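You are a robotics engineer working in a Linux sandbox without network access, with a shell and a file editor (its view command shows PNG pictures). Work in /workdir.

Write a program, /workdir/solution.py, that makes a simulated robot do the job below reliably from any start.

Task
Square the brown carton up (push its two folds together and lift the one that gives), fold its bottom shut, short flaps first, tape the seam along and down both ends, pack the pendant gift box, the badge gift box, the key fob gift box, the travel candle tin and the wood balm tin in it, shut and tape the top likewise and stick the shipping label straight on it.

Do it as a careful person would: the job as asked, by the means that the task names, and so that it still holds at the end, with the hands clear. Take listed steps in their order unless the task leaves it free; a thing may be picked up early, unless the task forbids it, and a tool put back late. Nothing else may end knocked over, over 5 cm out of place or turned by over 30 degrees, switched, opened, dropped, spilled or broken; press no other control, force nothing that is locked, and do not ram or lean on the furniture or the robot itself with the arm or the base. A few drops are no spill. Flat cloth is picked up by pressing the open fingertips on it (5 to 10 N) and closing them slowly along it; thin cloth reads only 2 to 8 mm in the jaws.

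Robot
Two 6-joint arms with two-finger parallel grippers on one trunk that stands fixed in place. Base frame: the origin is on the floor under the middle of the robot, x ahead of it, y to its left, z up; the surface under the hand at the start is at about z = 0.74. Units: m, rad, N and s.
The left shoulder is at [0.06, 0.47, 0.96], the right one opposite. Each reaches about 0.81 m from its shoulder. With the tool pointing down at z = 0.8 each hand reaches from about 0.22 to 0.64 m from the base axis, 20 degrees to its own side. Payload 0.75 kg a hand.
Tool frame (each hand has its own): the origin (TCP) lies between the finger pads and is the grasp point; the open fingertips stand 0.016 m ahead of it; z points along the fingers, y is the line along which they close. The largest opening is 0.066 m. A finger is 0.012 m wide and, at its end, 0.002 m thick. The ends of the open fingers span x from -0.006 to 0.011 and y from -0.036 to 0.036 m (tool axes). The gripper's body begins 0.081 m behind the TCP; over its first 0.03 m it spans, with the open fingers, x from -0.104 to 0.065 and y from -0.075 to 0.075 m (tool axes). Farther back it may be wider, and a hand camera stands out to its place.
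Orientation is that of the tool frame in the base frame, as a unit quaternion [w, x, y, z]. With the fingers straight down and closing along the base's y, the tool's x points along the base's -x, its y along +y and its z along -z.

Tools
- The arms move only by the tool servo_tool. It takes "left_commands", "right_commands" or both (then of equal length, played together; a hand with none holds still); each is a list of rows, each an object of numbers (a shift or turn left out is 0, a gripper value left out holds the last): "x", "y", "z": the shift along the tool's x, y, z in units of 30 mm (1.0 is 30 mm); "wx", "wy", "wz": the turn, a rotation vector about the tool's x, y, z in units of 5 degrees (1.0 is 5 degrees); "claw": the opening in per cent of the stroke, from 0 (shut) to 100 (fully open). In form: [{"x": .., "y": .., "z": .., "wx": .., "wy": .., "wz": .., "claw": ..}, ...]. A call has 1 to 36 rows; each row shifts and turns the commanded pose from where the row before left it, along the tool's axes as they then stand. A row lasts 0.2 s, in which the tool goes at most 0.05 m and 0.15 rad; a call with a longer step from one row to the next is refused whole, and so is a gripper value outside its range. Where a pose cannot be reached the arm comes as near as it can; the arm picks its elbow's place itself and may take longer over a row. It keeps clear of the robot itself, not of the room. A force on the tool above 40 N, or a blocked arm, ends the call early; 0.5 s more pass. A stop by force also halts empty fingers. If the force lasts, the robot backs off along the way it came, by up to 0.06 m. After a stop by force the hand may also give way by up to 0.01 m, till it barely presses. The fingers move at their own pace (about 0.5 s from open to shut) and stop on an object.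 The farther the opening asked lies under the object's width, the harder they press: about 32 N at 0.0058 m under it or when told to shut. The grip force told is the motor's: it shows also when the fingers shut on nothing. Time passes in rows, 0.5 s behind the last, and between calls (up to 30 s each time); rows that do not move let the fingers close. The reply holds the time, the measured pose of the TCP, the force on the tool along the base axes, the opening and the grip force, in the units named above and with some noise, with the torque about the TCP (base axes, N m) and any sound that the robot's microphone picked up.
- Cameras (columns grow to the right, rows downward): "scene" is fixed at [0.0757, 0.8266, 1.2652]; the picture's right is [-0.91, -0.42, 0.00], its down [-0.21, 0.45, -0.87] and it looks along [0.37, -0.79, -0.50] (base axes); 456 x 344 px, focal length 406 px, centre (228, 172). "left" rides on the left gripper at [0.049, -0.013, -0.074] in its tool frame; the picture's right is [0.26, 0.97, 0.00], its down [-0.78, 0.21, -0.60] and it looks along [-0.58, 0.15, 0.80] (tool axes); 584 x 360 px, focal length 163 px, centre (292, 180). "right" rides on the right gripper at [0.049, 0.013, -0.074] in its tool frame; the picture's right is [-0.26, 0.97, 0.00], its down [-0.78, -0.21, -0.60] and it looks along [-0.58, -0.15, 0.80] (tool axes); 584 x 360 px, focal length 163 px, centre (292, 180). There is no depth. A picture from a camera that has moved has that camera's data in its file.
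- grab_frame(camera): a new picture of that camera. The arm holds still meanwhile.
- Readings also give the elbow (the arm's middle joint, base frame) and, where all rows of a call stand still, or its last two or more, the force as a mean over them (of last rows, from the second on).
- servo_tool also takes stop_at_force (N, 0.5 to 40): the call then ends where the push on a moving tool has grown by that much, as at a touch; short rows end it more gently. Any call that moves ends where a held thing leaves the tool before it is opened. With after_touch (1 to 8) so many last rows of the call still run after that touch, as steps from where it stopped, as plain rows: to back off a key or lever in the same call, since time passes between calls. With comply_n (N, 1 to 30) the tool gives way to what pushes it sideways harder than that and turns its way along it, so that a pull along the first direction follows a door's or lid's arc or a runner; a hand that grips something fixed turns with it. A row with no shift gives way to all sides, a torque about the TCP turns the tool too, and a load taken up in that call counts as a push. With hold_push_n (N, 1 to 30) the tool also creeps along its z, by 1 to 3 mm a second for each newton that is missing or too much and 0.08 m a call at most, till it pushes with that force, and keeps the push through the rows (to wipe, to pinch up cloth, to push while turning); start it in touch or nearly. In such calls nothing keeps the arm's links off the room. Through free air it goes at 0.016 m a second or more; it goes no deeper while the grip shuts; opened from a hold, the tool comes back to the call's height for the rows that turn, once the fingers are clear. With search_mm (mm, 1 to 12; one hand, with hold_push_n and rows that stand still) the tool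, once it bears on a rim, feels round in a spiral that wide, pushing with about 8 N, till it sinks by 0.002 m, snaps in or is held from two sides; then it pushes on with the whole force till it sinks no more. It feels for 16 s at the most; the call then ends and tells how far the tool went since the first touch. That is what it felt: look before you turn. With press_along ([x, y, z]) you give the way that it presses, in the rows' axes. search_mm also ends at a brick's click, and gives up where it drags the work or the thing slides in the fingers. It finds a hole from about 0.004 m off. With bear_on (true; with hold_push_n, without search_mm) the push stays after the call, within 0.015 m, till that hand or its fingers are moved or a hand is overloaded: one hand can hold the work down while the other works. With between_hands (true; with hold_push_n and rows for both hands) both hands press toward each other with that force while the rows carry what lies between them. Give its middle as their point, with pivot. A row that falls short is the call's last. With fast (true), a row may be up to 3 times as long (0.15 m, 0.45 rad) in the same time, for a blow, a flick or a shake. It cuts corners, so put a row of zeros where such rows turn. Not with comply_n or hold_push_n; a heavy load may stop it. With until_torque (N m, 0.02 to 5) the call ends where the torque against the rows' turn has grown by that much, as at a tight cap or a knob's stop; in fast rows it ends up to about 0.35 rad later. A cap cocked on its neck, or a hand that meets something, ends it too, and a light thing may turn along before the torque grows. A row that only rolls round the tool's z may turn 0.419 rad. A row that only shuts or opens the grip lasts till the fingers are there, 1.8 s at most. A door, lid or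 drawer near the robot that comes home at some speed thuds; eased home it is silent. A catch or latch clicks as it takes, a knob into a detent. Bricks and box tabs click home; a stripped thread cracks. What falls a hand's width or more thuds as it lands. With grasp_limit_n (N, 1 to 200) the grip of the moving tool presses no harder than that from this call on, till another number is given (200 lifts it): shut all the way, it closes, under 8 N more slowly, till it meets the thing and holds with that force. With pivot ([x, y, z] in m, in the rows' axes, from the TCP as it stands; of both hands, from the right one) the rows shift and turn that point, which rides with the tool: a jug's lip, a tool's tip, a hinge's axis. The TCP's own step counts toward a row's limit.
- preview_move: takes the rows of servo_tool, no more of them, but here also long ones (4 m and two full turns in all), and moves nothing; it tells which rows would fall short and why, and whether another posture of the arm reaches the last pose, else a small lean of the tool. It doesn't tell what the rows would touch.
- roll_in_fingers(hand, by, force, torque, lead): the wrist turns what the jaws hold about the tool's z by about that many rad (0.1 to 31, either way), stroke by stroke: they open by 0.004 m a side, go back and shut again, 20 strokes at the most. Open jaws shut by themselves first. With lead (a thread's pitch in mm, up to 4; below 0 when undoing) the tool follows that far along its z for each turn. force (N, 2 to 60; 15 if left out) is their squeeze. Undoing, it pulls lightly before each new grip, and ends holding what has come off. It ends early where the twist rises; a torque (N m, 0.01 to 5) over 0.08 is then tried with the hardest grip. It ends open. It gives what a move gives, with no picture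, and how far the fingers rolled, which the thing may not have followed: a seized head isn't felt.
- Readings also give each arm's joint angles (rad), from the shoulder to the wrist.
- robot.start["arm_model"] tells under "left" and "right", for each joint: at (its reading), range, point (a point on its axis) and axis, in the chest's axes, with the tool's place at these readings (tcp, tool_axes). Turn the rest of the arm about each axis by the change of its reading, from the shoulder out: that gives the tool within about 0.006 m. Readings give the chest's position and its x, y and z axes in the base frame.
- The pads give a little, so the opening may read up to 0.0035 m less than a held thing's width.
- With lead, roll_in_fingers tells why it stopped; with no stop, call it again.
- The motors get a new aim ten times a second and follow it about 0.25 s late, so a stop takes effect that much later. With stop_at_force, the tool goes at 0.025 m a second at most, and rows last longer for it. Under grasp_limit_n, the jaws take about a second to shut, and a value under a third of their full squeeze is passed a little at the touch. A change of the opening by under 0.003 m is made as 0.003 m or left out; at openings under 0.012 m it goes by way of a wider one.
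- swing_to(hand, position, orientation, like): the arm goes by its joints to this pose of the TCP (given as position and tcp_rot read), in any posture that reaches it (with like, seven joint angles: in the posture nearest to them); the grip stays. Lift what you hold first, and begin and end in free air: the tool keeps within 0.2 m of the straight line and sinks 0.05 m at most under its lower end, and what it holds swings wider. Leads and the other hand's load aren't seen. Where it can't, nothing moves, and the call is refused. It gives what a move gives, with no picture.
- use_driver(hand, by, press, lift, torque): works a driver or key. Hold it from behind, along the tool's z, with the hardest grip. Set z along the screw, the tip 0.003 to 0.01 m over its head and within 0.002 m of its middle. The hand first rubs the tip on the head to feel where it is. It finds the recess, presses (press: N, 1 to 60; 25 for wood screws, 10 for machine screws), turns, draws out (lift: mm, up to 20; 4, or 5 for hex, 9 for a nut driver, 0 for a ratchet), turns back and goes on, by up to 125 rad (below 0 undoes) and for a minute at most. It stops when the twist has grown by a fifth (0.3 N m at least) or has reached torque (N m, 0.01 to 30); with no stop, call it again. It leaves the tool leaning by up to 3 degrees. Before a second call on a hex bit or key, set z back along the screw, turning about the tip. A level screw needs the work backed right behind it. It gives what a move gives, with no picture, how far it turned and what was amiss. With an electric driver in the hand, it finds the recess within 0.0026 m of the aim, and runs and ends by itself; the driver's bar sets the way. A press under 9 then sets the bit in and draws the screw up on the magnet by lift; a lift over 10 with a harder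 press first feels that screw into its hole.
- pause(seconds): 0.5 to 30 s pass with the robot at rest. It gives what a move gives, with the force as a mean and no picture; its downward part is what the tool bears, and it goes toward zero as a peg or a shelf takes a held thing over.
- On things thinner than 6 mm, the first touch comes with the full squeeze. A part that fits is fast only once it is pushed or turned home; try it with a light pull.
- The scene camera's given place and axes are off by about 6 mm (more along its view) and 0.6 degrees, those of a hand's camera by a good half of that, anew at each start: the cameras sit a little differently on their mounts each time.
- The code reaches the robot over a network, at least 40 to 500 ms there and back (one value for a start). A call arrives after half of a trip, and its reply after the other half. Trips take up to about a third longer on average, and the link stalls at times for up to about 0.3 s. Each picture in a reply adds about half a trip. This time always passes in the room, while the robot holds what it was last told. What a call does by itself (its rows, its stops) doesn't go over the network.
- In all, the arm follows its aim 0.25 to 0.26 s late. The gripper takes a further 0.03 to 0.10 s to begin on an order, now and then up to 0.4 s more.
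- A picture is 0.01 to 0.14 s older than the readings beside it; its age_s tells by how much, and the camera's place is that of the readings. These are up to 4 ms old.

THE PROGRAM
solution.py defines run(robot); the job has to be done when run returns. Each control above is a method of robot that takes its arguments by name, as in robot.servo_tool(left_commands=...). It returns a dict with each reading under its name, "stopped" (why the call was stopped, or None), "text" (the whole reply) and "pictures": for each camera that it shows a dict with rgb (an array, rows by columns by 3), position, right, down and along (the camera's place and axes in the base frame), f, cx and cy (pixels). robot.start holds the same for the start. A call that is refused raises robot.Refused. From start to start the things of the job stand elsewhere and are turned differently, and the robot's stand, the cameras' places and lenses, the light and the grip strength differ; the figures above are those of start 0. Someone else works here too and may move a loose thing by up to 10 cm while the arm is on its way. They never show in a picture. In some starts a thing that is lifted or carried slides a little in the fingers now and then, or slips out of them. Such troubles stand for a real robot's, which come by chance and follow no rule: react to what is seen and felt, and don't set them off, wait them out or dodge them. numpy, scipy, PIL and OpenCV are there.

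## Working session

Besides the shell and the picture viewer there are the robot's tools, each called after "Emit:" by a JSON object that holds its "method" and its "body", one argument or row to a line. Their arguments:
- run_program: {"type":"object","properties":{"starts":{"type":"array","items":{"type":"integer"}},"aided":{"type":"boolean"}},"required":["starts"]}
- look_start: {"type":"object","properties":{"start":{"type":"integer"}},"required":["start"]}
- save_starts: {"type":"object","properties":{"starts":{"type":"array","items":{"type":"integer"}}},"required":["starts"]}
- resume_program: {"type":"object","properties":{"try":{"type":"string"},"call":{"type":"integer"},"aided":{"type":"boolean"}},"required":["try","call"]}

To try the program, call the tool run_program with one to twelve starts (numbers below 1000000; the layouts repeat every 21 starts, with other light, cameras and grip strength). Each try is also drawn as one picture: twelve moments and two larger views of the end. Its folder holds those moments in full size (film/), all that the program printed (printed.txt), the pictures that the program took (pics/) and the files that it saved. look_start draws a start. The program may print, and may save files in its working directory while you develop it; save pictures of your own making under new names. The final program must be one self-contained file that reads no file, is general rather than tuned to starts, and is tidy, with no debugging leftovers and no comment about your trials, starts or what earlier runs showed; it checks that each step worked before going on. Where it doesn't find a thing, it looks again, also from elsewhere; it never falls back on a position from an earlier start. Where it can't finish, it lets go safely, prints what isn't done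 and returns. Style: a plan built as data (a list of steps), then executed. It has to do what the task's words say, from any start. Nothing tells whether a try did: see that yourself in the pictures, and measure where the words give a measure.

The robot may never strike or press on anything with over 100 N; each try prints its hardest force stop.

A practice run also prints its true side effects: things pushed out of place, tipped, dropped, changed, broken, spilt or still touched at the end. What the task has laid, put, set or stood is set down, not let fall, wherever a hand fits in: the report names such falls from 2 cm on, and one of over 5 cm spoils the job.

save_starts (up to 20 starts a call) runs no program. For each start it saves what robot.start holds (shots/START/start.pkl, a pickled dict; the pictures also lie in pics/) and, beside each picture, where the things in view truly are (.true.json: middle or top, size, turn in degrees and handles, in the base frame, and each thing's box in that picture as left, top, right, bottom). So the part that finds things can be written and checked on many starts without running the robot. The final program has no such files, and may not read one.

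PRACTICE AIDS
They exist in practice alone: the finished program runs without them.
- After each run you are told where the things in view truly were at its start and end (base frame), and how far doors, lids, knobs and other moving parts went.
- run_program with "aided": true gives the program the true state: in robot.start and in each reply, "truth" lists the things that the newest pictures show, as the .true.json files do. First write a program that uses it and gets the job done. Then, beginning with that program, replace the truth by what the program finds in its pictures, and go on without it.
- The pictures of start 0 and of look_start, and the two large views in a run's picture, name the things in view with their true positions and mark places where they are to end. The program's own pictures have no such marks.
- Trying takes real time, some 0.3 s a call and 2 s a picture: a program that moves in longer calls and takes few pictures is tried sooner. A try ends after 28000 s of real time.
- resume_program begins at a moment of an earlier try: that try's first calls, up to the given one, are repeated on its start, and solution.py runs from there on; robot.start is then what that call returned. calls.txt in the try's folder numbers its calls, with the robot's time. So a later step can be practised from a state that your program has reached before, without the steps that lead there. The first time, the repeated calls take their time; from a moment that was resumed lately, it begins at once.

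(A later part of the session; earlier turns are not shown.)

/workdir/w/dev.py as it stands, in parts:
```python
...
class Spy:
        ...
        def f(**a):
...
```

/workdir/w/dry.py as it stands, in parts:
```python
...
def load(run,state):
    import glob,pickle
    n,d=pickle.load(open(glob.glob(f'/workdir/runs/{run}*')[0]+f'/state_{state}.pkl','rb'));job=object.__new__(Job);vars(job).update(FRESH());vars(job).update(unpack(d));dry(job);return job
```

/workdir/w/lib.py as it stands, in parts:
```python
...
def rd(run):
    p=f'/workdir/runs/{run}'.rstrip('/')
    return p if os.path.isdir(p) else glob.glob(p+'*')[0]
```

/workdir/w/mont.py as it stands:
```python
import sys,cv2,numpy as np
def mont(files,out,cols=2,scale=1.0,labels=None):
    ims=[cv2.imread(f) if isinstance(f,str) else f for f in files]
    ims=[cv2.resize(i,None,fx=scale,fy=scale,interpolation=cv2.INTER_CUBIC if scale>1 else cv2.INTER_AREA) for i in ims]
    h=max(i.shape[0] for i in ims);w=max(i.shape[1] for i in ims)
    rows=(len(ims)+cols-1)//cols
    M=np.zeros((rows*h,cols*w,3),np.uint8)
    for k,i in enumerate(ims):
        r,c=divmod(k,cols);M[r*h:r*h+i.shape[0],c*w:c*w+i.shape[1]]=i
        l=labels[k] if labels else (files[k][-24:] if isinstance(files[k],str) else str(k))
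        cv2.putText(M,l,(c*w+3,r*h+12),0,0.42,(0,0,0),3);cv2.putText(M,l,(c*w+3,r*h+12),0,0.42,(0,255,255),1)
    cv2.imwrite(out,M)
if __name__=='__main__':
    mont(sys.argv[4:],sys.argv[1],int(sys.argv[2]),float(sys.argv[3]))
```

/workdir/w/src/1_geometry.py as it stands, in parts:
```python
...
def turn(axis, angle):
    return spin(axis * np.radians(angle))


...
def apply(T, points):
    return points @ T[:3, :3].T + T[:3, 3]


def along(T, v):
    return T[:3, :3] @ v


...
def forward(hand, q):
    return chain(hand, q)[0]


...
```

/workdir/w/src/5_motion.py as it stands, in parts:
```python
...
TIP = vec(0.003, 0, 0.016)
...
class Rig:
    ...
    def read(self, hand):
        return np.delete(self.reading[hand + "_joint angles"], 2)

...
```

Emit:
{"method": "run_program", "body": {
  "starts": [12,22,9,42,43,44,45,50],
  "aided": true
}}

```text
start 12: the program ran to its end; ended at 305 s after 191 calls; force stops 0; side effects: none; picture: runs/104_start12/film.png
truly, at the start (base frame, m): brown carton middle [0.425, 0.105, 0.742], turned -90.0 degrees; pendant gift box middle [0.31, 0.295, 0.753], turned -86.0 degrees; brown carton inside top [0.38, 0.105, 0.818], turned -90.0 degrees; badge gift box middle [0.315, 0.39, 0.756], turned -96.0 degrees; key fob gift box middle [0.395, 0.3, 0.751], turned -93.0 degrees; travel candle tin middle [0.405, 0.4, 0.759], turned -90.0 degrees; wood balm tin middle [0.435, -0.39, 0.752], turned -90.0 degrees; shipping label middle [0.54, 0.34, 0.815], turned -90.0 degrees; brown carton back bottom flap middle [0.336, -0.045, 0.751], turned to 0.0 degrees (shut 90.0, open 0.0); brown carton back wall middle [0.425, -0.045, 0.751], turned to 178.0 degrees (shut 90.0, open 0.0); brown carton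 front bottom flap middle [0.336, 0.105, 0.742], turned to 0.0 degrees (shut 90.0, open 0.0); brown carton back top flap middle [0.514, -0.045, 0.751], turned to 0.0 degrees (shut 90.0, open 0.0); brown carton left bottom flap middle [0.34, 0.14, 0.748], turned to 0.0 degrees (shut 90.0, open 0.0); label feeder middle [0.566, 0.34, 0.777], turned -90.0 degrees; brown carton left wall middle [0.425, 0.14, 0.748], turned to 2.0 degrees (shut 90.0, open 0.0); brown carton front top flap middle [0.514, 0.105, 0.742], turned to 0.0 degrees (shut 90.0, open 0.0)
truly, at the end (base frame, m): brown carton middle [0.299, -0.206, 0.866], turned -32.0 degrees; pendant gift box middle [0.31, 0.295, 0.753], turned -86.0 degrees; badge gift box middle [0.315, 0.39, 0.756], turned -96.0 degrees; key fob gift box middle [0.395, 0.3, 0.751], turned -93.0 degrees; travel candle tin middle [0.405, 0.4, 0.759], turned -90.0 degrees; wood balm tin middle [0.435, -0.39, 0.752], turned -90.0 degrees; shipping label middle [0.54, 0.34, 0.815], turned -90.0 degrees; brown carton front bottom flap middle [0.315, -0.18, 0.94], turned to 53.3 degrees (shut 90.0, open 0.0); brown carton right bottom flap middle [0.406, -0.18, 0.909], turned to 97.1 degrees (shut 90.0, open 0.0); brown carton right wall middle [0.437, -0.202, 0.866], turned to 87.4 degrees (shut 90.0, open 0.0); red tape gun middle [0.449, -0.284, 0.769], turned 6.0 degrees; brown carton front top flap middle [0.299, -0.206, 0.778], turned to 1.1 degrees (shut 90.0, open 0.0); brown carton right top flap middle [0.437, -0.202, 0.782], turned to 0.3 degrees (shut 90.0, open 0.0); brown carton left bottom flap middle [0.278, -0.105, 0.91], turned to 95.2 degrees (shut 90.0, open 0.0); label feeder middle [0.566, 0.34, 0.777], turned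 -90.0 degrees; brown carton back bottom flap middle [0.383, -0.083, 0.955], turned to 5.9 degrees (shut 90.0, open 0.0)
truly, parts that move: brown carton back bottom flap turns from 90 (shut) to 0 (open) degrees: 0 at the start, 0 to 14.7 on the way, 5.9 at the end; brown carton back wall turns from 90 (shut) to 0 (open) degrees: 178 at the start, 45 to 178 on the way, 92.6 at the end; brown carton front bottom flap turns from 90 (shut) to 0 (open) degrees: 0 at the start, 0 to 90.5 on the way, 53.3 at the end; brown carton back top flap turns from 90 (shut) to 0 (open) degrees: 0 at the start, -1.8 to 0.6 on the way, 0.6 at the end; brown carton left bottom flap turns from 90 (shut) to 0 (open) degrees: 0 at the start, 0 to 172 on the way, 95.2 at the end; brown carton left wall turns from 90 (shut) to 0 (open) degrees: 2 at the start, 2 to 135 on the way, 87.4 at the end; brown carton front top flap turns from 90 (shut) to 0 (open) degrees: 0 at the start, 0 to 5.4 on the way, 1.1 at the end; brown carton left top flap turns from 90 (shut) to 0 (open) degrees: 0 at the start, 0 to 0 on the way, 0 at the end
 [0] m1.03 m1.01 h8.2 span 3 m0.94 [1] >> 80  front [0.413, -0.012, 0.742] yaw -3.0 tilt 0 est [412.3 -15.4 742. ] -3.2 77 w 77.6
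 z3,2 m0.96 [2] >> 95  c 383,4,866 y-0 e -0,-4,-0 -0.5 w 90.3
 m0.93 [3] >> 114  c 411,-81,866 y46 e -2,-2,-0 0.2 w 88.5 lb 95
 m0.92Could not fold the bottom's long flaps: a long flap still stands up.
   FAILED at call 128 ['fold_long_flaps:1217']
 >> 129  c 368,-122,866 y46 e -1,-2,-0 0.6 w 87.4 lb 95 fb 52 bb 6
 m0.97 m0.95Could not fold the bottom's long flaps: a long flap still stands up.
   FAILED at call 155 ['fold_long_flaps:1217']
 >> 156  c 346,-144,866 y49 e -2,-2,-0 0.7 w 87.4 lb 95 fb 53 bb 6
 m1.02 m0.96Could not fold the bottom's long flaps: a long flap still stands up.
   FAILED at call 182 ['fold_long_flaps:1217']
 >> 183  c 341,-143,866 y57 e -2,-2,-0 0.9 w 87.4 lb 95 fb 53 bb 6
GAVE UP

start 22: the program ran to its end; ended at 288 s after 194 calls; force stops 0; side effects: none; picture: runs/104_start22/film.png
truly, at the start (base frame, m): brown carton middle [0.396, 0.104, 0.742], turned -77.0 degrees; pendant gift box middle [0.313, 0.293, 0.753], turned -87.0 degrees; brown carton inside top [0.353, 0.094, 0.818], turned -77.0 degrees; badge gift box middle [0.294, 0.399, 0.756], turned -114.0 degrees; key fob gift box middle [0.428, 0.289, 0.751], turned -84.0 degrees; travel candle tin middle [0.387, 0.386, 0.759], turned -90.0 degrees; wood balm tin middle [0.414, -0.441, 0.752], turned -93.0 degrees; shipping label middle [0.516, 0.389, 0.815], turned -98.0 degrees; brown carton back bottom flap middle [0.345, -0.062, 0.751], turned to 0.0 degrees (shut 90.0, open 0.0); brown carton front bottom flap middle [0.31, 0.084, 0.742], turned to 0.0 degrees (shut 90.0, open 0.0); brown carton left bottom flap middle [0.306, 0.119, 0.748], turned to 0.0 degrees (shut 90.0, open 0.0); brown carton back wall middle [0.431, -0.041, 0.751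], turned to 178.0 degrees (shut 90.0, open 0.0); brown carton left wall middle [0.388, 0.139, 0.748], turned to 2.0 degrees (shut 90.0, open 0.0); label feeder middle [0.542, 0.386, 0.777], turned -98.0 degrees; brown carton back top flap middle [0.518, -0.021, 0.751], turned to 0.0 degrees (shut 90.0, open 0.0); brown carton front top flap middle [0.483, 0.125, 0.742], turned to 0.0 degrees (shut 90.0, open 0.0)
truly, at the end (base frame, m): brown carton middle [0.307, -0.225, 0.866], turned -20.0 degrees; pendant gift box middle [0.313, 0.293, 0.753], turned -87.0 degrees; badge gift box middle [0.294, 0.399, 0.756], turned -114.0 degrees; key fob gift box middle [0.428, 0.289, 0.751], turned -84.0 degrees; travel candle tin middle [0.387, 0.386, 0.759], turned -90.0 degrees; wood balm tin middle [0.414, -0.441, 0.752], turned -93.0 degrees; shipping label middle [0.516, 0.389, 0.815], turned -98.0 degrees; brown carton front bottom flap middle [0.318, -0.196, 0.94], turned to 53.3 degrees (shut 90.0, open 0.0); brown carton front top flap middle [0.307, -0.225, 0.778], turned to 0.9 degrees (shut 90.0, open 0.0); red tape gun middle [0.449, -0.283, 0.769], turned 5.0 degrees; brown carton left bottom flap middle [0.267, -0.13, 0.909], turned to 96.3 degrees (shut 90.0, open 0.0); label feeder middle [0.542, 0.386, 0.777], turned -98.0 degrees; brown carton right top flap middle [0.442, -0.193, 0.782], turned to 0.2 degrees (shut 90.0, open 0.0); brown carton back bottom flap middle [0.364, -0.09, 0.955], turned to 10.5 degrees (shut 90.0, open 0.0); brown carton left wall middle [0.232, -0.115, 0.866], turned to 87.4 degrees (shut 90.0, open 0.0); brown carton back wall middle [0.366, -0.083, 0.866], turned to 92.6 degrees (shut 90.0, open 0.0)
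truly, parts that move: brown carton back bottom flap turns from 90 (shut) to 0 (open) degrees: 0 at the start, 0 to 17.1 on the way, 10.5 at the end; brown carton front bottom flap turns from 90 (shut) to 0 (open) degrees: 0 at the start, 0 to 90.5 on the way, 53.3 at the end; brown carton left bottom flap turns from 90 (shut) to 0 (open) degrees: 0 at the start, 0 to 172 on the way, 96.3 at the end; brown carton back wall turns from 90 (shut) to 0 (open) degrees: 178 at the start, 45 to 178 on the way, 92.6 at the end; brown carton left wall turns from 90 (shut) to 0 (open) degrees: 2 at the start, 2 to 135 on the way, 87.4 at the end; brown carton back top flap turns from 90 (shut) to 0 (open) degrees: 0 at the start, -2 to 0.7 on the way, 0.7 at the end; brown carton front top flap turns from 90 (shut) to 0 (open) degrees: 0 at the start, 0 to 4.1 on the way, 0.9 at the end; brown carton left top flap turns from 90 (shut) to 0 (open) degrees: 0 at the start, 0 to 0 on the way, 0 at the end
 [0] m1.02 m1.02 h6.1 h7.9 span 2 m0.80 [1] >> 84  front [0.419, -0.016, 0.742] yaw 2.0 tilt 0 est [424.4 -13.1 742. ] 1.6 77 w 77.6
 z-0,3 m0.98 [2] >> 99  c 375,-0,866 y-1 e 5,2,-0 -0.0 w 88.6
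 m0.83 [3] >> 118  c 405,-85,866 y47 e 5,-2,-0 1.3 w 88.4 lb 96
 m0.84Could not fold the bottom's long flaps: a long flap still stands up.
   FAILED at call 132 ['fold_long_flaps:1217']
 >> 133  c 364,-126,866 y47 e 5,-2,-0 1.6 w 87.4 bb 11 lb 96 fb 52
 m0.94 m0.89Could not fold the bottom's long flaps: a long flap still stands up.
   FAILED at call 159 ['fold_long_flaps:1217']
 >> 160  c 339,-144,866 y54 e 5,-2,-0 1.8 w 87.4 bb 11 lb 96 fb 53
 m0.96 m0.90Could not fold the bottom's long flaps: a long flap still stands up.
   FAILED at call 185 ['fold_long_flaps:1217']
 >> 186  c 336,-154,866 y69 e 3,-4,-0 1.2 w 87.4 bb 10 lb 96 fb 53
GAVE UP

start 9: the program ran to its end; ended at 1166 s after 693 calls; force stops 0; side effects: none; picture: runs/104_start9/film.png
truly, at the start (base frame, m): brown carton middle [0.425, 0.105, 0.742], turned -90.0 degrees; pendant gift box middle [0.31, 0.295, 0.753], turned -86.0 degrees; brown carton inside top [0.38, 0.105, 0.818], turned -90.0 degrees; badge gift box middle [0.315, 0.39, 0.756], turned -96.0 degrees; key fob gift box middle [0.395, 0.3, 0.751], turned -93.0 degrees; travel candle tin middle [0.405, 0.4, 0.759], turned -90.0 degrees; wood balm tin middle [0.435, -0.39, 0.752], turned -90.0 degrees; shipping label middle [0.54, 0.34, 0.815], turned -90.0 degrees; brown carton back bottom flap middle [0.336, -0.045, 0.751], turned to 0.0 degrees (shut 90.0, open 0.0); brown carton front bottom flap middle [0.336, 0.105, 0.742], turned to 0.0 degrees (shut 90.0, open 0.0); brown carton back wall middle [0.425, -0.045, 0.751], turned to 178.0 degrees (shut 90.0, open 0.0); brown carton left bottom flap middle [0.34, 0.14, 0.748], turned to 0.0 degrees (shut 90.0, open 0.0); brown carton left wall middle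 [0.425, 0.14, 0.748], turned to 2.0 degrees (shut 90.0, open 0.0); brown carton back top flap middle [0.514, -0.045, 0.751], turned to 0.0 degrees (shut 90.0, open 0.0); label feeder middle [0.566, 0.34, 0.777], turned -90.0 degrees; brown carton front top flap middle [0.514, 0.105, 0.742], turned to 0.0 degrees (shut 90.0, open 0.0)
truly, at the end (base frame, m): brown carton middle [0.452, -0.03, 0.792], turned -42.0 degrees; shipping label middle [0.423, -0.066, 0.845], turned -132.0 degrees; red tape gun middle [0.452, -0.277, 0.769], turned 6.0 degrees; brown carton back top flap middle [0.378, -0.119, 0.843], turned to 90.3 degrees (shut 90.0, open 0.0); brown carton back wall middle [0.353, -0.147, 0.792], turned to 92.5 degrees (shut 90.0, open 0.0); label feeder middle [0.566, 0.34, 0.777], turned -90.0 degrees; brown carton right top flap middle [0.456, -0.139, 0.834], turned to 97.9 degrees (shut 90.0, open 0.0); brown carton right wall middle [0.485, -0.164, 0.792], turned to 87.5 degrees (shut 90.0, open 0.0); brown carton front top flap middle [0.426, -0.058, 0.843], turned to 90.5 degrees (shut 90.0, open 0.0); brown carton left top flap middle [0.348, -0.037, 0.834], turned to 97.5 degrees (shut 90.0, open 0.0)
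truly, parts that move: brown carton back bottom flap turns from 90 (shut) to 0 (open) degrees: 0 at the start, 0 to 90.5 on the way, 90 at the end; brown carton front bottom flap turns from 90 (shut) to 0 (open) degrees: 0 at the start, 0 to 90.6 on the way, 90.3 at the end; brown carton back wall turns from 90 (shut) to 0 (open) degrees: 178 at the start, 45 to 178 on the way, 92.5 at the end; brown carton left bottom flap turns from 90 (shut) to 0 (open) degrees: 0 at the start, 0 to 172 on the way, 95.4 at the end; brown carton left wall turns from 90 (shut) to 0 (open) degrees: 2 at the start, 2 to 135 on the way, 87.5 at the end; brown carton back top flap turns from 90 (shut) to 0 (open) degrees: 0 at the start, -79.7 to 90.5 on the way, 90.3 at the end; brown carton front top flap turns from 90 (shut) to 0 (open) degrees: 0 at the start, -78 to 90.5 on the way, 90.5 at the end; brown carton left top flap turns from 90 (shut) to 0 (open) degrees: 0 at the start, 0 to 172 on the way, 97.5 at the end
 [0] m0.94 m0.95 h7.8 span 3 m0.95 [1] >> 77  front [0.408, -0.014, 0.742] yaw -3.0 tilt 0 est [412.6 -15.9 742. ] -3.3 76 w 76.1
 z3,2 m0.97 [2] >> 92  c 378,2,866 y-1 e 5,-2,-0 -0.2 w 90.8
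    # 100 STOP row 1 (right hand): the held thing left the tool; the commanded pose is no
 m0.95 [3] >> 114  c 407,-85,866 y47 e 1,-4,-0 -0.3 w 88.6 lb 99 rb 96
 m0.95 [4]R50/f1/g22.0 R26/f4/g22.0 R8/f3/g22.0 7/f5/g23.0 6/f5/g24.0 R5/f7/g25.5 R26/f3/g25.5 R43/f4/g25.5  m0.87 [5] m0.93 [6] z3,1 m0.93 [7] z2,0 m0.87 [8] >> 311  c 360,48,792 y-1 e 5,-2,1 -1.4 w 87.5 lb 96
 m0.89 [9]   low 0.85 0 m0.80   shows 0.73 I penda t 0 35,0,-35 [10]   low 0.55 1 m0.84   shows 0.88 I badge t 0 -33,-4,-32 [11]   low 0.60 0 m0.82   shows 0.76 I key f t 0 -27,-0,-5 [12]   low 1.00 1 m0.82   shows 0.97 I trave t 0 39,-4,-3 [13]   low 0.87 0 m0.83   shows 0.76 I wood  t 0 -19,2,18 [14] >> 463  c 360,47,792 y-1 e 3,-0,1 -1.3 w 87.5 lb 95 ft -38 bt -39
    # 471 STOP row 1 (left hand): the held thing left the tool; the commanded pose is now
 m0.93 [15] >> 485  c 410,-82,792 y47 e 1,-4,0 -1.0 w 87.5 lb 95 ft -38 bt -39 rb 93
 m0.92 [16]R46/f1/g22.0 R30/f2/g22.0 R8/f3/g22.0 R6/f7/g24.0 24/f7/g25.3 25/f9/g27.5 20/f11/g28.5 R43/f4/g26.0  m0.90 [17]   feeder 0.92 m0.93   hanging [-0.9  2.4 -0.6 -3.3] 1.00
 [18]   lying [-1.3  0.5 -0.3] 1.00
 m0.81   lying [-0.6 -1.   0.2] 1.00
   L 692  423,-66,845 yaw -132.0 tilt 0 size 76,114,0 z 844,845 feeder 566,340,777 -90.0 tip 349,155,1032 miss -1,-2,2 F -3,2,-1 g65.8
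 [19] >> 693  c 402,-89,792 y48 e 2,-3,1 -1.1 w 87.5

start 42: the program ran to its end; ended at 299 s after 194 calls; force stops 0; side effects: none; picture: runs/104_start42/film.png
truly, at the start (base frame, m): brown carton middle [0.369, 0.123, 0.742], turned -97.0 degrees; pendant gift box middle [0.305, 0.301, 0.753], turned -88.0 degrees; brown carton inside top [0.325, 0.128, 0.818], turned -97.0 degrees; badge gift box middle [0.337, 0.39, 0.756], turned -115.0 degrees; key fob gift box middle [0.374, 0.298, 0.751], turned -90.0 degrees; travel candle tin middle [0.453, 0.42, 0.759], turned -74.0 degrees; wood balm tin middle [0.322, -0.409, 0.752], turned -76.0 degrees; shipping label middle [0.559, 0.384, 0.815], turned -76.0 degrees; brown carton back bottom flap middle [0.262, -0.015, 0.751], turned to 0.0 degrees (shut 90.0, open 0.0); brown carton back wall middle [0.35, -0.026, 0.751], turned to 178.0 degrees (shut 90.0, open 0.0); brown carton front bottom flap middle [0.281, 0.133, 0.742], turned to 0.0 degrees (shut 90.0, open 0.0); brown carton back top flap middle [0.439, -0.037, 0.751], turned to 0.0 degrees (shut 90.0, open 0.0); brown carton left bottom flap middle [0.289, 0.168, 0.748], turned to 0.0 degrees (shut 90.0, open 0.0); brown carton left wall middle [0.373, 0.157, 0.748], turned to 2.0 degrees (shut 90.0, open 0.0); brown carton front top flap middle [0.457, 0.112, 0.742], turned to 0.0 degrees (shut 90.0, open 0.0); brown carton left top flap middle [0.457, 0.147, 0.748], turned to 0.0 degrees (shut 90.0, open 0.0)
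truly, at the end (base frame, m): brown carton middle [0.304, -0.206, 0.866], turned -34.0 degrees; pendant gift box middle [0.305, 0.301, 0.753], turned -88.0 degrees; badge gift box middle [0.337, 0.39, 0.756], turned -115.0 degrees; key fob gift box middle [0.374, 0.298, 0.751], turned -90.0 degrees; travel candle tin middle [0.453, 0.42, 0.759], turned -74.0 degrees; wood balm tin middle [0.322, -0.409, 0.752], turned -76.0 degrees; shipping label middle [0.559, 0.384, 0.815], turned -76.0 degrees; brown carton front bottom flap middle [0.321, -0.18, 0.94], turned to 53.2 degrees (shut 90.0, open 0.0); brown carton right bottom flap middle [0.411, -0.184, 0.908], turned to 97.6 degrees (shut 90.0, open 0.0); brown carton right wall middle [0.442, -0.206, 0.866], turned to 87.4 degrees (shut 90.0, open 0.0); red tape gun middle [0.448, -0.286, 0.769], turned 8.0 degrees; brown carton front top flap middle [0.304, -0.205, 0.778], turned to 1.1 degrees (shut 90.0, open 0.0); brown carton right top flap middle [0.442, -0.206, 0.782], turned to 0.3 degrees (shut 90.0, open 0.0); brown carton left bottom flap middle [0.287, -0.104, 0.908], turned to 97.3 degrees (shut 90.0, open 0.0); brown carton back bottom flap middle [0.391, -0.087, 0.955], turned to 10.2 degrees (shut 90.0, open 0.0); label feeder middle [0.584, 0.39, 0.777], turned -76.0 degrees
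truly, parts that move: brown carton back bottom flap turns from 90 (shut) to 0 (open) degrees: 0 at the start, 0 to 17.2 on the way, 10.2 at the end; brown carton back wall turns from 90 (shut) to 0 (open) degrees: 178 at the start, 45 to 178 on the way, 92.6 at the end; brown carton front bottom flap turns from 90 (shut) to 0 (open) degrees: 0 at the start, 0 to 90.5 on the way, 53.2 at the end; brown carton back top flap turns from 90 (shut) to 0 (open) degrees: 0 at the start, -1.3 to 1.1 on the way, 1.1 at the end; brown carton left bottom flap turns from 90 (shut) to 0 (open) degrees: 0 at the start, 0 to 172 on the way, 97.3 at the end; brown carton left wall turns from 90 (shut) to 0 (open) degrees: 2 at the start, 2 to 135 on the way, 87.4 at the end; brown carton front top flap turns from 90 (shut) to 0 (open) degrees: 0 at the start, 0 to 4.6 on the way, 1.1 at the end; brown carton left top flap turns from 90 (shut) to 0 (open) degrees: 0 at the start, 0 to 0 on the way, 0 at the end
 [0] m0.95 m0.99 h6.1 h6.1 h7.0 span 3 m0.95 [1] >> 88  front [0.413, -0.012, 0.742] yaw -5.0 tilt 0 est [409.1 -13.6 742. ] -6.1 77 w 77.8
 z2,1 m0.99 [2] >> 102  c 384,4,866 y1 e -4,-2,-0 -0.5 w 89.4
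 m0.89 [3] >> 121  c 414,-85,866 y47 e -4,3,-0 -0.5 w 88.9
 m0.91Could not fold the bottom's long flaps: a long flap still stands up.
   FAILED at call 135 ['fold_long_flaps:1217']
 >> 136  c 373,-120,866 y44 e -2,2,-0 0.3 w 87.4 fb 52 ft 2 bb 10
 m0.95 m0.86Could not fold the bottom's long flaps: a long flap still stands up.
   FAILED at call 160 ['fold_long_flaps:1217']
 >> 161  c 356,-141,866 y44 e -3,2,-0 0.5 w 87.4 fb 53 bb 10
 m0.93 m0.95Could not fold the bottom's long flaps: a long flap still stands up.
   FAILED at call 185 ['fold_long_flaps:1217']
 >> 186  c 348,-144,866 y55 e -3,3,-0 0.5 w 87.4 fb 53 bb 10
GAVE UP

start 43: the program ran to its end; ended at 1359 s after 737 calls; force stops 0; side effects: none; picture: runs/104_start43/film.png
truly, at the start (base frame, m): brown carton middle [0.396, 0.104, 0.742], turned -77.0 degrees; pendant gift box middle [0.313, 0.293, 0.753], turned -87.0 degrees; brown carton inside top [0.353, 0.094, 0.818], turned -77.0 degrees; badge gift box middle [0.294, 0.399, 0.756], turned -114.0 degrees; key fob gift box middle [0.428, 0.289, 0.751], turned -84.0 degrees; travel candle tin middle [0.387, 0.386, 0.759], turned -90.0 degrees; wood balm tin middle [0.414, -0.441, 0.752], turned -93.0 degrees; shipping label middle [0.516, 0.389, 0.815], turned -98.0 degrees; brown carton back bottom flap middle [0.345, -0.062, 0.751], turned to 0.0 degrees (shut 90.0, open 0.0); brown carton front bottom flap middle [0.31, 0.084, 0.742], turned to 0.0 degrees (shut 90.0, open 0.0); brown carton left bottom flap middle [0.306, 0.119, 0.748], turned to 0.0 degrees (shut 90.0, open 0.0); label feeder middle [0.542, 0.386, 0.777], turned -98.0 degrees; brown carton back wall middle [0.431, -0.041, 0.751], turned to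 178.0 degrees (shut 90.0, open 0.0); brown carton left wall middle [0.388, 0.139, 0.748], turned to 2.0 degrees (shut 90.0, open 0.0); brown carton left top flap middle [0.471, 0.158, 0.748], turned to 0.0 degrees (shut 90.0, open 0.0); brown carton front top flap middle [0.483, 0.125, 0.742], turned to 0.0 degrees (shut 90.0, open 0.0)
truly, at the end (base frame, m): brown carton middle [0.448, -0.024, 0.792], turned -41.0 degrees; shipping label middle [0.423, -0.062, 0.845], turned -130.0 degrees; red tape gun middle [0.451, -0.276, 0.769], turned 7.0 degrees; label feeder middle [0.542, 0.386, 0.777], turned -98.0 degrees; brown carton back wall middle [0.352, -0.145, 0.792], turned to 92.5 degrees (shut 90.0, open 0.0); brown carton back top flap middle [0.377, -0.116, 0.843], turned to 90.3 degrees (shut 90.0, open 0.0); brown carton right top flap middle [0.455, -0.134, 0.835], turned to 96.0 degrees (shut 90.0, open 0.0); brown carton right wall middle [0.484, -0.158, 0.792], turned to 87.5 degrees (shut 90.0, open 0.0); brown carton front top flap middle [0.423, -0.053, 0.843], turned to 90.4 degrees (shut 90.0, open 0.0); brown carton left top flap middle [0.345, -0.035, 0.835], turned to 95.9 degrees (shut 90.0, open 0.0)
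truly, parts that move: brown carton back bottom flap turns from 90 (shut) to 0 (open) degrees: 0 at the start, 0 to 90.5 on the way, 90 at the end; brown carton front bottom flap turns from 90 (shut) to 0 (open) degrees: 0 at the start, 0 to 91 on the way, 90.2 at the end; brown carton left bottom flap turns from 90 (shut) to 0 (open) degrees: 0 at the start, 0 to 172 on the way, 95.2 at the end; brown carton back wall turns from 90 (shut) to 0 (open) degrees: 178 at the start, 45 to 178 on the way, 92.5 at the end; brown carton left wall turns from 90 (shut) to 0 (open) degrees: 2 at the start, 2 to 135 on the way, 87.5 at the end; brown carton left top flap turns from 90 (shut) to 0 (open) degrees: 0 at the start, 0 to 172 on the way, 95.9 at the end; brown carton front top flap turns from 90 (shut) to 0 (open) degrees: 0 at the start, -77.1 to 90.5 on the way, 90.4 at the end; brown carton back top flap turns from 90 (shut) to 0 (open) degrees: 0 at the start, -80.3 to 90.5 on the way, 90.3 at the end
 [0] m1.00 m0.98 h7.8 span 3 m0.96 [1] >> 76  front [0.417, -0.019, 0.742] yaw 2.0 tilt 0 est [419.7 -18.8 742. ] 1.3 79 w 79.0
 z2,2 m0.91 [2] >> 89  c 379,-1,866 y1 e 3,-1,-0 -0.1 w 88.7
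    # 97 STOP row 1 (left hand): the held thing left the tool; the commanded pose is now
 m0.96 [3] >> 111  c 405,-87,866 y46 e 2,-1,-0 -0.0 w 89.7 lb 99
 m0.96Could not fold the bottom's long flaps: a long flap still stands up.
   FAILED at call 125 ['fold_long_flaps:1217']
 >> 126  c 391,-97,866 y49 e 3,-1,-0 1.0 w 87.5 lb 99 fb 53 ft 2 bb 31
 m0.95 m0.96 [4]R50/f1/g21.8 R26/f3/g21.8 R5/f4/g22.0 5/f4/g22.4 6/f4/g23.1 6/f5/g24.3 R6/f5/g25.2 R26/f3/g25.2 R43/f3/g25.1  m0.93 [5] m0.96 [6] z2,2 m0.92 [7] z2,1 m0.87 [8] >> 327  c 359,46,792 y0 e 3,-0,1 -0.9 w 87.5 lb 95
 m0.88 [9]   low 1.00 0 m0.76   shows 0.79 I penda t 0 34,-5,-35 [10]   low 1.00 0 m0.82   shows 0.89 I badge t 0 -36,0,-32 [11]   low 0.79 1 m0.80   shows 0.73 I key f t 0 -30,3,-5 [12]   low 1.00 0 m0.78   shows 0.95 I trave t 0 41,-2,-3 [13]   low 0.93 0    # 459 STOP row 4 (right hand): the held thing left the tool; the commanded pose is no
Could not pack the wood balm tin: the wood balm tin has slipped from the hand.
   FAILED at call 464 ['pack:1568']
 >> 465  c 358,46,792 y-1 e 2,-2,1 -0.6 w 87.5 lb 95 ft -38 bt -40 rb 94
 m0.90   low 0.90 0 m0.84   shows 0.80 I wood  t 0 -19,4,18 [14] >> 503  c 359,46,792 y-0 e 2,1,1 -1.1 w 87.5 lb 95 ft -38 bt -40
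 m0.87 [15] >> 522  c 408,-84,792 y47 e 2,-2,1 -1.1 w 87.5 lt 96 ft -38 bt -40 rb 94 rt 96
 m0.89 [16]R43/f4/g22.0 R25/f3/g22.1 R7/f4/g22.1 5/f4/g22.4 8/f5/g23.4 R6/f5/g24.1 R26/f3/g24.1 R42/f4/g24.2  m0.92 [17]   feeder 0.94 m0.93   hanging [ 2.   5.9  0.1 -3. ] 1.00
   hanging [-2.3 -2.6 -0.2 -3.2] 1.00
   hanging [ 1.   1.4 -0.7 -2.4] 1.00
 [18]   lying [2.7 0.7 0.2] 1.00
 m0.89   lying [ 2.6 -1.6  0.6] 1.00
   L 736  423,-62,845 yaw -130.0 tilt 0 size 76,114,0 z 844,845 feeder 542,386,777 -98.0 tip 350,159,1030 miss -0,0,0 F -4,3,-1 g66.0
 [19] >> 737  c 400,-85,792 y50 e 2,-2,1 -0.8 w 87.5 lt 96 rt 96

start 44: the program ran to its end; ended at 308 s after 190 calls; force stops 0; side effects: none; picture: runs/104_start44/film.png
truly, at the start (base frame, m): brown carton middle [0.48, 0.103, 0.742], turned -115.0 degrees; pendant gift box middle [0.355, 0.309, 0.753], turned -100.0 degrees; brown carton inside top [0.44, 0.122, 0.818], turned -115.0 degrees; badge gift box middle [0.441, 0.414, 0.756], turned -115.0 degrees; key fob gift box middle [0.484, 0.3, 0.751], turned -106.0 degrees; travel candle tin middle [0.577, 0.385, 0.759], turned -77.0 degrees; wood balm tin middle [0.595, -0.412, 0.752], turned -123.0 degrees; shipping label middle [0.675, 0.254, 0.815], turned -87.0 degrees; brown carton back bottom flap middle [0.336, 0.005, 0.751], turned to 0.0 degrees (shut 90.0, open 0.0); brown carton back wall middle [0.416, -0.033, 0.751], turned to 178.0 degrees (shut 90.0, open 0.0); brown carton back top flap middle [0.496, -0.071, 0.751], turned to 0.0 degrees (shut 90.0, open 0.0); brown carton front bottom flap middle [0.4, 0.141, 0.742], turned to 0.0 degrees (shut 90.0, open 0.0); brown carton left bottom flap middle [0.419, 0.171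, 0.748], turned to 0.0 degrees (shut 90.0, open 0.0); brown carton left wall middle [0.496, 0.135, 0.748], turned to 2.0 degrees (shut 90.0, open 0.0); brown carton front top flap middle [0.561, 0.065, 0.742], turned to 0.0 degrees (shut 90.0, open 0.0); brown carton left top flap middle [0.572, 0.098, 0.748], turned to 0.0 degrees (shut 90.0, open 0.0)
truly, at the end (base frame, m): brown carton middle [0.309, -0.194, 0.866], turned -42.0 degrees; pendant gift box middle [0.355, 0.309, 0.753], turned -100.0 degrees; badge gift box middle [0.441, 0.414, 0.756], turned -115.0 degrees; key fob gift box middle [0.484, 0.3, 0.751], turned -106.0 degrees; travel candle tin middle [0.577, 0.385, 0.759], turned -77.0 degrees; wood balm tin middle [0.595, -0.412, 0.752], turned -123.0 degrees; shipping label middle [0.675, 0.254, 0.815], turned -87.0 degrees; brown carton front bottom flap middle [0.329, -0.172, 0.94], turned to 53.3 degrees (shut 90.0, open 0.0); brown carton right bottom flap middle [0.419, -0.189, 0.908], turned to 97.4 degrees (shut 90.0, open 0.0); brown carton right wall middle [0.446, -0.215, 0.866], turned to 87.4 degrees (shut 90.0, open 0.0); brown carton front top flap middle [0.31, -0.193, 0.778], turned to 3.1 degrees (shut 90.0, open 0.0); brown carton right top flap middle [0.445, -0.215, 0.782], turned to 0.3 degrees (shut 90.0, open 0.0); red tape gun middle [0.499, -0.283, 0.769], turned 5.0 degrees; brown carton left bottom flap middle [0.307, -0.091, 0.908], turned to 97.3 degrees (shut 90.0, open 0.0); brown carton back bottom flap middle [0.414, -0.089, 0.955], turned to 7.1 degrees (shut 90.0, open 0.0); brown carton back wall middle [0.417, -0.085, 0.866], turned to 92.6 degrees (shut 90.0, open 0.0)
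truly, parts that move: brown carton back bottom flap turns from 90 (shut) to 0 (open) degrees: 0 at the start, 0 to 14.9 on the way, 7.1 at the end; brown carton back wall turns from 90 (shut) to 0 (open) degrees: 178 at the start, 45 to 178 on the way, 92.6 at the end; brown carton back top flap turns from 90 (shut) to 0 (open) degrees: 0 at the start, -1.6 to 1 on the way, 0.6 at the end; brown carton front bottom flap turns from 90 (shut) to 0 (open) degrees: 0 at the start, 0 to 90.5 on the way, 53.3 at the end; brown carton left bottom flap turns from 90 (shut) to 0 (open) degrees: 0 at the start, 0 to 172 on the way, 97.3 at the end; brown carton left wall turns from 90 (shut) to 0 (open) degrees: 2 at the start, 2 to 135 on the way, 87.4 at the end; brown carton front top flap turns from 90 (shut) to 0 (open) degrees: 0 at the start, 0 to 3.8 on the way, 3.1 at the end; brown carton left top flap turns from 90 (shut) to 0 (open) degrees: 0 at the start, 0 to 0 on the way, 0 at the end
 [0] m1.00 m1.01 h6.6 span 3 m0.90 [1] >> 83  front [0.417, -0.015, 0.742] yaw -6.0 tilt 0 est [416.4 -13.1 742. ] -6.0 78 w 78.3
 z2,3 m1.01 [2] >> 96  c 381,-2,866 y-1 e -1,2,-0 0.1 w 88.5
 m0.92 [3] >> 115  c 409,-90,866 y46 e 1,2,-0 0.9 w 88.9
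 m0.88Could not fold the bottom's long flaps: a long flap still stands up.
   FAILED at call 127 ['fold_long_flaps:1217']
 >> 128  c 369,-131,866 y48 e 2,2,-0 0.9 w 87.4 fb 52 bb 7 ft 2
 m0.97 m0.83Could not fold the bottom's long flaps: a long flap still stands up.
   FAILED at call 154 ['fold_long_flaps:1217']
 >> 155  c 366,-135,866 y47 e 2,3,-0 1.0 w 87.4 fb 53 bb 7 ft 2
 m0.88 m0.87Could not fold the bottom's long flaps: a long flap still stands up.
   FAILED at call 181 ['fold_long_flaps:1217']
 >> 182  c 362,-139,866 y46 e 3,3,-0 1.0 w 87.4 fb 53 bb 7 ft 3
GAVE UP

start 45: the program ran to its end; ended at 291 s after 193 calls; force stops 0; side effects: none; picture: runs/104_start45/film.png
truly, at the start (base frame, m): brown carton middle [0.391, 0.121, 0.742], turned -74.0 degrees; pendant gift box middle [0.346, 0.309, 0.753], turned -72.0 degrees; brown carton inside top [0.349, 0.109, 0.818], turned -74.0 degrees; badge gift box middle [0.292, 0.403, 0.756], turned -103.0 degrees; key fob gift box middle [0.441, 0.336, 0.751], turned -98.0 degrees; travel candle tin middle [0.418, 0.423, 0.759], turned -100.0 degrees; wood balm tin middle [0.551, -0.4, 0.752], turned -93.0 degrees; shipping label middle [0.555, 0.34, 0.815], turned -60.0 degrees; brown carton back bottom flap middle [0.348, -0.047, 0.751], turned to 0.0 degrees (shut 90.0, open 0.0); label feeder middle [0.577, 0.353, 0.777], turned -60.0 degrees; brown carton back wall middle [0.433, -0.023, 0.751], turned to 178.0 degrees (shut 90.0, open 0.0); brown carton front bottom flap middle [0.306, 0.097, 0.742], turned to 0.0 degrees (shut 90.0, open 0.0); brown carton left bottom flap middle [0.3, 0.131, 0.748], turned to 0.0 degrees (shut 90.0, open 0.0); brown carton left wall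 middle [0.382, 0.155, 0.748], turned to 2.0 degrees (shut 90.0, open 0.0); brown carton left top flap middle [0.463, 0.179, 0.748], turned to 0.0 degrees (shut 90.0, open 0.0); brown carton back top flap middle [0.518, 0.002, 0.751], turned to 0.0 degrees (shut 90.0, open 0.0)
truly, at the end (base frame, m): brown carton middle [0.417, -0.084, 0.866], turned -38.0 degrees; pendant gift box middle [0.346, 0.309, 0.753], turned -72.0 degrees; badge gift box middle [0.292, 0.403, 0.756], turned -103.0 degrees; key fob gift box middle [0.441, 0.336, 0.751], turned -98.0 degrees; travel candle tin middle [0.418, 0.423, 0.759], turned -100.0 degrees; wood balm tin middle [0.551, -0.4, 0.752], turned -93.0 degrees; shipping label middle [0.555, 0.34, 0.815], turned -60.0 degrees; red tape gun middle [0.449, -0.283, 0.769], turned 5.0 degrees; label feeder middle [0.577, 0.353, 0.777], turned -60.0 degrees; brown carton front bottom flap middle [0.42, -0.08, 0.955], turned to 7.7 degrees (shut 90.0, open 0.0); brown carton left wall middle [0.379, 0.044, 0.866], turned to 87.4 degrees (shut 90.0, open 0.0); brown carton right bottom flap middle [0.526, -0.07, 0.909], turned to 95.8 degrees (shut 90.0, open 0.0); brown carton front top flap middle [0.418, -0.083, 0.778], turned to 1.9 degrees (shut 90.0, open 0.0); brown carton right wall middle [0.555, -0.094, 0.866], turned to 87.4 degrees (shut 90.0, open 0.0); brown carton left bottom flap middle [0.408, 0.019, 0.908], turned to 97.2 degrees (shut 90.0, open 0.0); brown carton left top flap middle [0.379, 0.044, 0.782], turned to 0.0 degrees (shut 90.0, open 0.0)
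truly, parts that move: brown carton back bottom flap turns from 90 (shut) to 0 (open) degrees: 0 at the start, 0 to 51.9 on the way, 28.2 at the end; brown carton back wall turns from 90 (shut) to 0 (open) degrees: 178 at the start, 45 to 178 on the way, 92.6 at the end; brown carton front bottom flap turns from 90 (shut) to 0 (open) degrees: 0 at the start, 0 to 17.1 on the way, 7.7 at the end; brown carton left bottom flap turns from 90 (shut) to 0 (open) degrees: 0 at the start, 0 to 172 on the way, 97.2 at the end; brown carton left wall turns from 90 (shut) to 0 (open) degrees: 2 at the start, 2 to 135 on the way, 87.4 at the end; brown carton left top flap turns from 90 (shut) to 0 (open) degrees: 0 at the start, 0 to 0 on the way, 0 at the end; brown carton back top flap turns from 90 (shut) to 0 (open) degrees: 0 at the start, -0.5 to 2.4 on the way, 0 at the end; brown carton front top flap turns from 90 (shut) to 0 (open) degrees: 0 at the start, -1.1 to 5.9 on the way, 1.9 at the end
 [0] m1.00 m0.99 h7.4 span 2 m0.95 [1] >> 80  front [0.418, -0.014, 0.742] yaw -1.0 tilt 0 est [418.3 -12.5 742. ] -2.0 77 w 78.0
 z2,3 m1.03 [2] >> 95  c 380,0,866 y-0 e 0,-2,-0 -0.1 w 88.0
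    # 103 STOP row 1 (right hand): the held thing left the tool; the commanded pose is no
 m1.00 [3] >> 117  c 409,-84,866 y47 e -1,0,-0 0.9 w 88.2 rb 96
 m0.90Could not fold the bottom's long flaps: a long flap still stands up.
   FAILED at call 131 ['fold_long_flaps:1217']
 >> 132  c 457,-45,866 y50 e -2,1,-0 0.1 w 87.4 fb 8 bb 21 rb 96
 m0.89 m0.91Could not fold the bottom's long flaps: a long flap still stands up.
   FAILED at call 157 ['fold_long_flaps:1217']
 >> 158  c 475,-23,866 y48 e 0,1,-0 0.6 w 87.4 ft 2 fb 7 bb 27 rb 96
 m0.87 m0.91Could not fold the bottom's long flaps: a long flap still stands up.
   FAILED at call 184 ['fold_long_flaps:1217']
 >> 185  c 466,-25,866 y51 e 0,1,-0 0.5 w 87.4 ft 2 fb 8 bb 28 rb 96
GAVE UP

start 50: the program ran to its end; ended at 295 s after 189 calls; force stops 0; side effects: none; picture: runs/104_start50/film.png
truly, at the start (base frame, m): brown carton middle [0.425, 0.105, 0.742], turned -90.0 degrees; pendant gift box middle [0.31, 0.295, 0.753], turned -86.0 degrees; brown carton inside top [0.38, 0.105, 0.818], turned -90.0 degrees; badge gift box middle [0.315, 0.39, 0.756], turned -96.0 degrees; key fob gift box middle [0.395, 0.3, 0.751], turned -93.0 degrees; travel candle tin middle [0.405, 0.4, 0.759], turned -90.0 degrees; wood balm tin middle [0.435, -0.39, 0.752], turned -90.0 degrees; shipping label middle [0.54, 0.34, 0.815], turned -90.0 degrees; brown carton back bottom flap middle [0.336, -0.045, 0.751], turned to 0.0 degrees (shut 90.0, open 0.0); brown carton front bottom flap middle [0.336, 0.105, 0.742], turned to 0.0 degrees (shut 90.0, open 0.0); brown carton back wall middle [0.425, -0.045, 0.751], turned to 178.0 degrees (shut 90.0, open 0.0); brown carton left bottom flap middle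 [0.34, 0.14, 0.748], turned to 0.0 degrees (shut 90.0, open 0.0); brown carton left wall middle [0.425, 0.14, 0.748], turned to 2.0 degrees (shut 90.0, open 0.0); brown carton back top flap middle [0.514, -0.045, 0.751], turned to 0.0 degrees (shut 90.0, open 0.0); brown carton front top flap middle [0.514, 0.105, 0.742], turned to 0.0 degrees (shut 90.0, open 0.0); brown carton left top flap middle [0.51, 0.14, 0.748], turned to 0.0 degrees (shut 90.0, open 0.0)
truly, at the end (base frame, m): brown carton middle [0.312, -0.225, 0.866], turned -23.0 degrees; pendant gift box middle [0.31, 0.295, 0.753], turned -86.0 degrees; brown carton inside top [0.342, -0.154, 0.911], turned -23.0 degrees; badge gift box middle [0.315, 0.39, 0.756], turned -96.0 degrees; key fob gift box middle [0.395, 0.3, 0.751], turned -93.0 degrees; travel candle tin middle [0.405, 0.4, 0.759], turned -90.0 degrees; wood balm tin middle [0.435, -0.39, 0.752], turned -90.0 degrees; shipping label middle [0.54, 0.34, 0.815], turned -90.0 degrees; brown carton front bottom flap middle [0.324, -0.197, 0.94], turned to 53.3 degrees (shut 90.0, open 0.0); brown carton right bottom flap middle [0.414, -0.183, 0.909], turned to 96.0 degrees (shut 90.0, open 0.0); brown carton front top flap middle [0.312, -0.224, 0.778], turned to 0.9 degrees (shut 90.0, open 0.0); red tape gun middle [0.448, -0.29, 0.769], turned 10.0 degrees; brown carton left bottom flap middle [0.277, -0.128, 0.908], turned to 97.9 degrees (shut 90.0, open 0.0); brown carton right top flap middle [0.448, -0.2, 0.782], turned to 0.8 degrees (shut 90.0, open 0.0); label feeder middle [0.566, 0.34, 0.777], turned -90.0 degrees; brown carton back bottom flap middle [0.377, -0.09, 0.955], turned to 5.9 degrees (shut 90.0, open 0.0)
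truly, parts that move: brown carton back bottom flap turns from 90 (shut) to 0 (open) degrees: 0 at the start, 0 to 15.2 on the way, 5.9 at the end; brown carton front bottom flap turns from 90 (shut) to 0 (open) degrees: 0 at the start, 0 to 90.5 on the way, 53.3 at the end; brown carton back wall turns from 90 (shut) to 0 (open) degrees: 178 at the start, 45 to 178 on the way, 92.6 at the end; brown carton left bottom flap turns from 90 (shut) to 0 (open) degrees: 0 at the start, 0 to 172 on the way, 97.9 at the end; brown carton left wall turns from 90 (shut) to 0 (open) degrees: 2 at the start, 2 to 135 on the way, 87.4 at the end; brown carton back top flap turns from 90 (shut) to 0 (open) degrees: 0 at the start, -1.6 to 0.9 on the way, 0.9 at the end; brown carton front top flap turns from 90 (shut) to 0 (open) degrees: 0 at the start, 0 to 6.2 on the way, 0.9 at the end; brown carton left top flap turns from 90 (shut) to 0 (open) degrees: 0 at the start, 0 to 0 on the way, 0 at the end
 [0] m1.01 m1.01 h8.1 span 5 m0.94 [1] >> 78  front [0.421, -0.012, 0.742] yaw -4.0 tilt 0 est [421.  -10.5 742. ] -3.2 77 w 77.0
 z1,2 m0.99 [2] >> 93  c 379,2,866 y-1 e -0,0,-0 0.5 w 90.1
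 m0.88 [3] >> 112  c 410,-87,866 y47 e 1,1,-0 1.2 w 87.5 rb 96
 m0.88Could not fold the bottom's long flaps: a long flap still stands up.
   FAILED at call 126 ['fold_long_flaps:1217']
 >> 127  c 368,-129,866 y46 e 2,0,-0 1.5 w 87.4 fb 52 bb 6 rb 96
 m0.89 m0.88Could not fold the bottom's long flaps: a long flap still stands up.
   FAILED at call 153 ['fold_long_flaps:1217']
 >> 154  c 346,-151,866 y51 e 1,-1,-0 1.8 w 87.4 fb 53 bb 6 rb 96
 m0.90 m0.84Could not fold the bottom's long flaps: the carton has slid away.
   FAILED at call 180 ['fold_long_flaps:1219']
 >> 181  c 345,-156,866 y66 e 1,-1,-0 2.7 w 87.4 fb 53 bb 6 rb 96
GAVE UP
```

```bash
cd /workdir; cat > /tmp/f.py <<'E'
exec(open('/workdir/w/lib.py').read())
run,a,b=sys.argv[1],int(sys.argv[2]),int(sys.argv[3]);D=turn(Z,-47);print(run)
out={}
for e in pickle.load(open(rd(run)+'/log.pkl','rb')):
    if a<=e['n']<=b and norm(e['push'])>.5:
        T=forward(e['h'],e['got']);G=forward(e['h'],e['q']);f=lambda v:'%4.0f %4.0f'%tuple(along(D,np.array(v))[::2])
        out.setdefault(e['n'],[]).append(f"{e['h'][0]} miss {f((apply(T,TIP)-apply(G,TIP))*1e3)} push {f(e['push'])} F {f(e['F'])}")
for n,v in out.items(): print(n,' | '.join(v))
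E
for s in 12 22 44 45 9 43; do python3 /tmp/f.py 104_start$s 113 128; done; for s in 12 31 22 3 11; do python3 /tmp/f.py 102_start$s 111 130; done
```

```text
104_start12
120 l miss    0   -6 push   -7   -2 F    6    3 | r miss   -1   -0 push    7   -2 F  -10    0
121 r miss   -1   -0 push    0   -5 F    3    7
122 l miss   51   -9 push   -0   -5 F    8    4 | r miss   -3   -1 push    0  -14 F   -3   22
123 l miss    1  -10 push   -0   -6 F   -1    1 | r miss   -3   -0 push    0   -6 F   -4    2
104_start22
124 l miss   -3   -2 push   -7   -2 F    6    1 | r miss    1    1 push    7   -2 F  -12    1
125 r miss   -0    1 push    0   -5 F    2    9
126 l miss   54   -3 push   -0   -5 F   10    8 | r miss   -2   -0 push    0  -14 F   -5   24
127 l miss    2   -9 push   -0   -6 F    1    3 | r miss   -4   -6 push    0   -6 F    8    2
104_start44
119 l miss    1   -3 push   -7   -2 F    6    4 | r miss    0   -1 push    7   -2 F  -11    1
120 r miss    0   -1 push    0   -5 F   -0    9
121 l miss   55   -9 push   -0   -5 F    8    4 | r miss   -2   -2 push    0  -14 F   -5   24
122 l miss    1   -9 push   -0   -6 F    0   -1 | r miss   -4   -8 push    0   -6 F   -5    2
104_start45
123 l miss   -5    0 push   -7   -2 F    5    4 | r miss    1   -0 push    7   -2 F  -10    0
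124 r miss   -5   -9 push    0   -5 F   -5    6
125 l miss  -10    3 push   -0   -5 F   -3   11 | r miss  -11  -26 push    0  -14 F    0    2
126 l miss   -8   -0 push   -0   -6 F   -1    7 | r miss   -4   -9 push    0   -6 F    7   -2
104_start9
120 l miss   -2   -2 push   -7   -2 F    7    3 | r miss   -0   -1 push    7   -2 F  -10    1
121 r miss    0    0 push    0   -5 F    2   10
122 l miss    4    1 push   -0   -5 F    1    9 | r miss   -1   -1 push    0  -14 F   -1   21
123 l miss    5    0 push   -0   -6 F   -1    4 | r miss   -0    1 push    0   -6 F   -4    2
104_start43
117 l miss   -1   -2 push   -7   -2 F    6    4 | r miss   -0   -2 push    7   -2 F  -11    0
118 r miss   -0   -1 push    0   -5 F    0   11
119 l miss   26   10 push   -0   -5 F    4   12 | r miss   -2   -2 push    0  -14 F   -2   20
120 l miss   26    9 push   -0   -6 F    3    7 | r miss   -1   -1 push    0   -6 F   -8   11
102_start12
117 l miss   11   -5 push   -5   -4 F    7    5 | r miss    2   -0 push    5   -4 F  -10    2
118 l miss    3  -25 push   -0  -10 F    0    2 | r miss   -4  -12 push    0  -10 F    3    5
129 l miss    3   -9 push    0  -22 F   -1   28
102_start31
126 l miss    4   -3 push   -5   -4 F    6    5 | r miss   -0   -3 push    5   -4 F   -9    3
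127 l miss   -1   -0 push   -0  -10 F   -1   14 | r miss    1   -0 push    0  -10 F    4   17
102_start22
115 l miss    4   -4 push   -5   -4 F    6    5 | r miss   -1   -2 push    5   -4 F   -9    2
116 l miss   -4   -3 push   -0  -10 F   -2   16 | r miss   -0   -0 push    0  -10 F    6   15
127 l miss    3   -2 push    0  -22 F    0   33
102_start3
118 l miss   -1   -5 push   -5   -4 F    5    4 | r miss    1   -0 push    5   -4 F   -9    3
119 l miss   -4    0 push   -0  -10 F   -1   18 | r miss    2    0 push    0  -10 F    3   14
128 l miss    1    1 push    0  -22 F    0   32
102_start11
124 l miss   11   -6 push   -5   -4 F    7    4 | r miss   -0    0 push    5   -4 F  -10    1
125 l miss   -2   -5 push   -0  -10 F   -2   13 | r miss   -0   -1 push    0  -10 F    5   11
```

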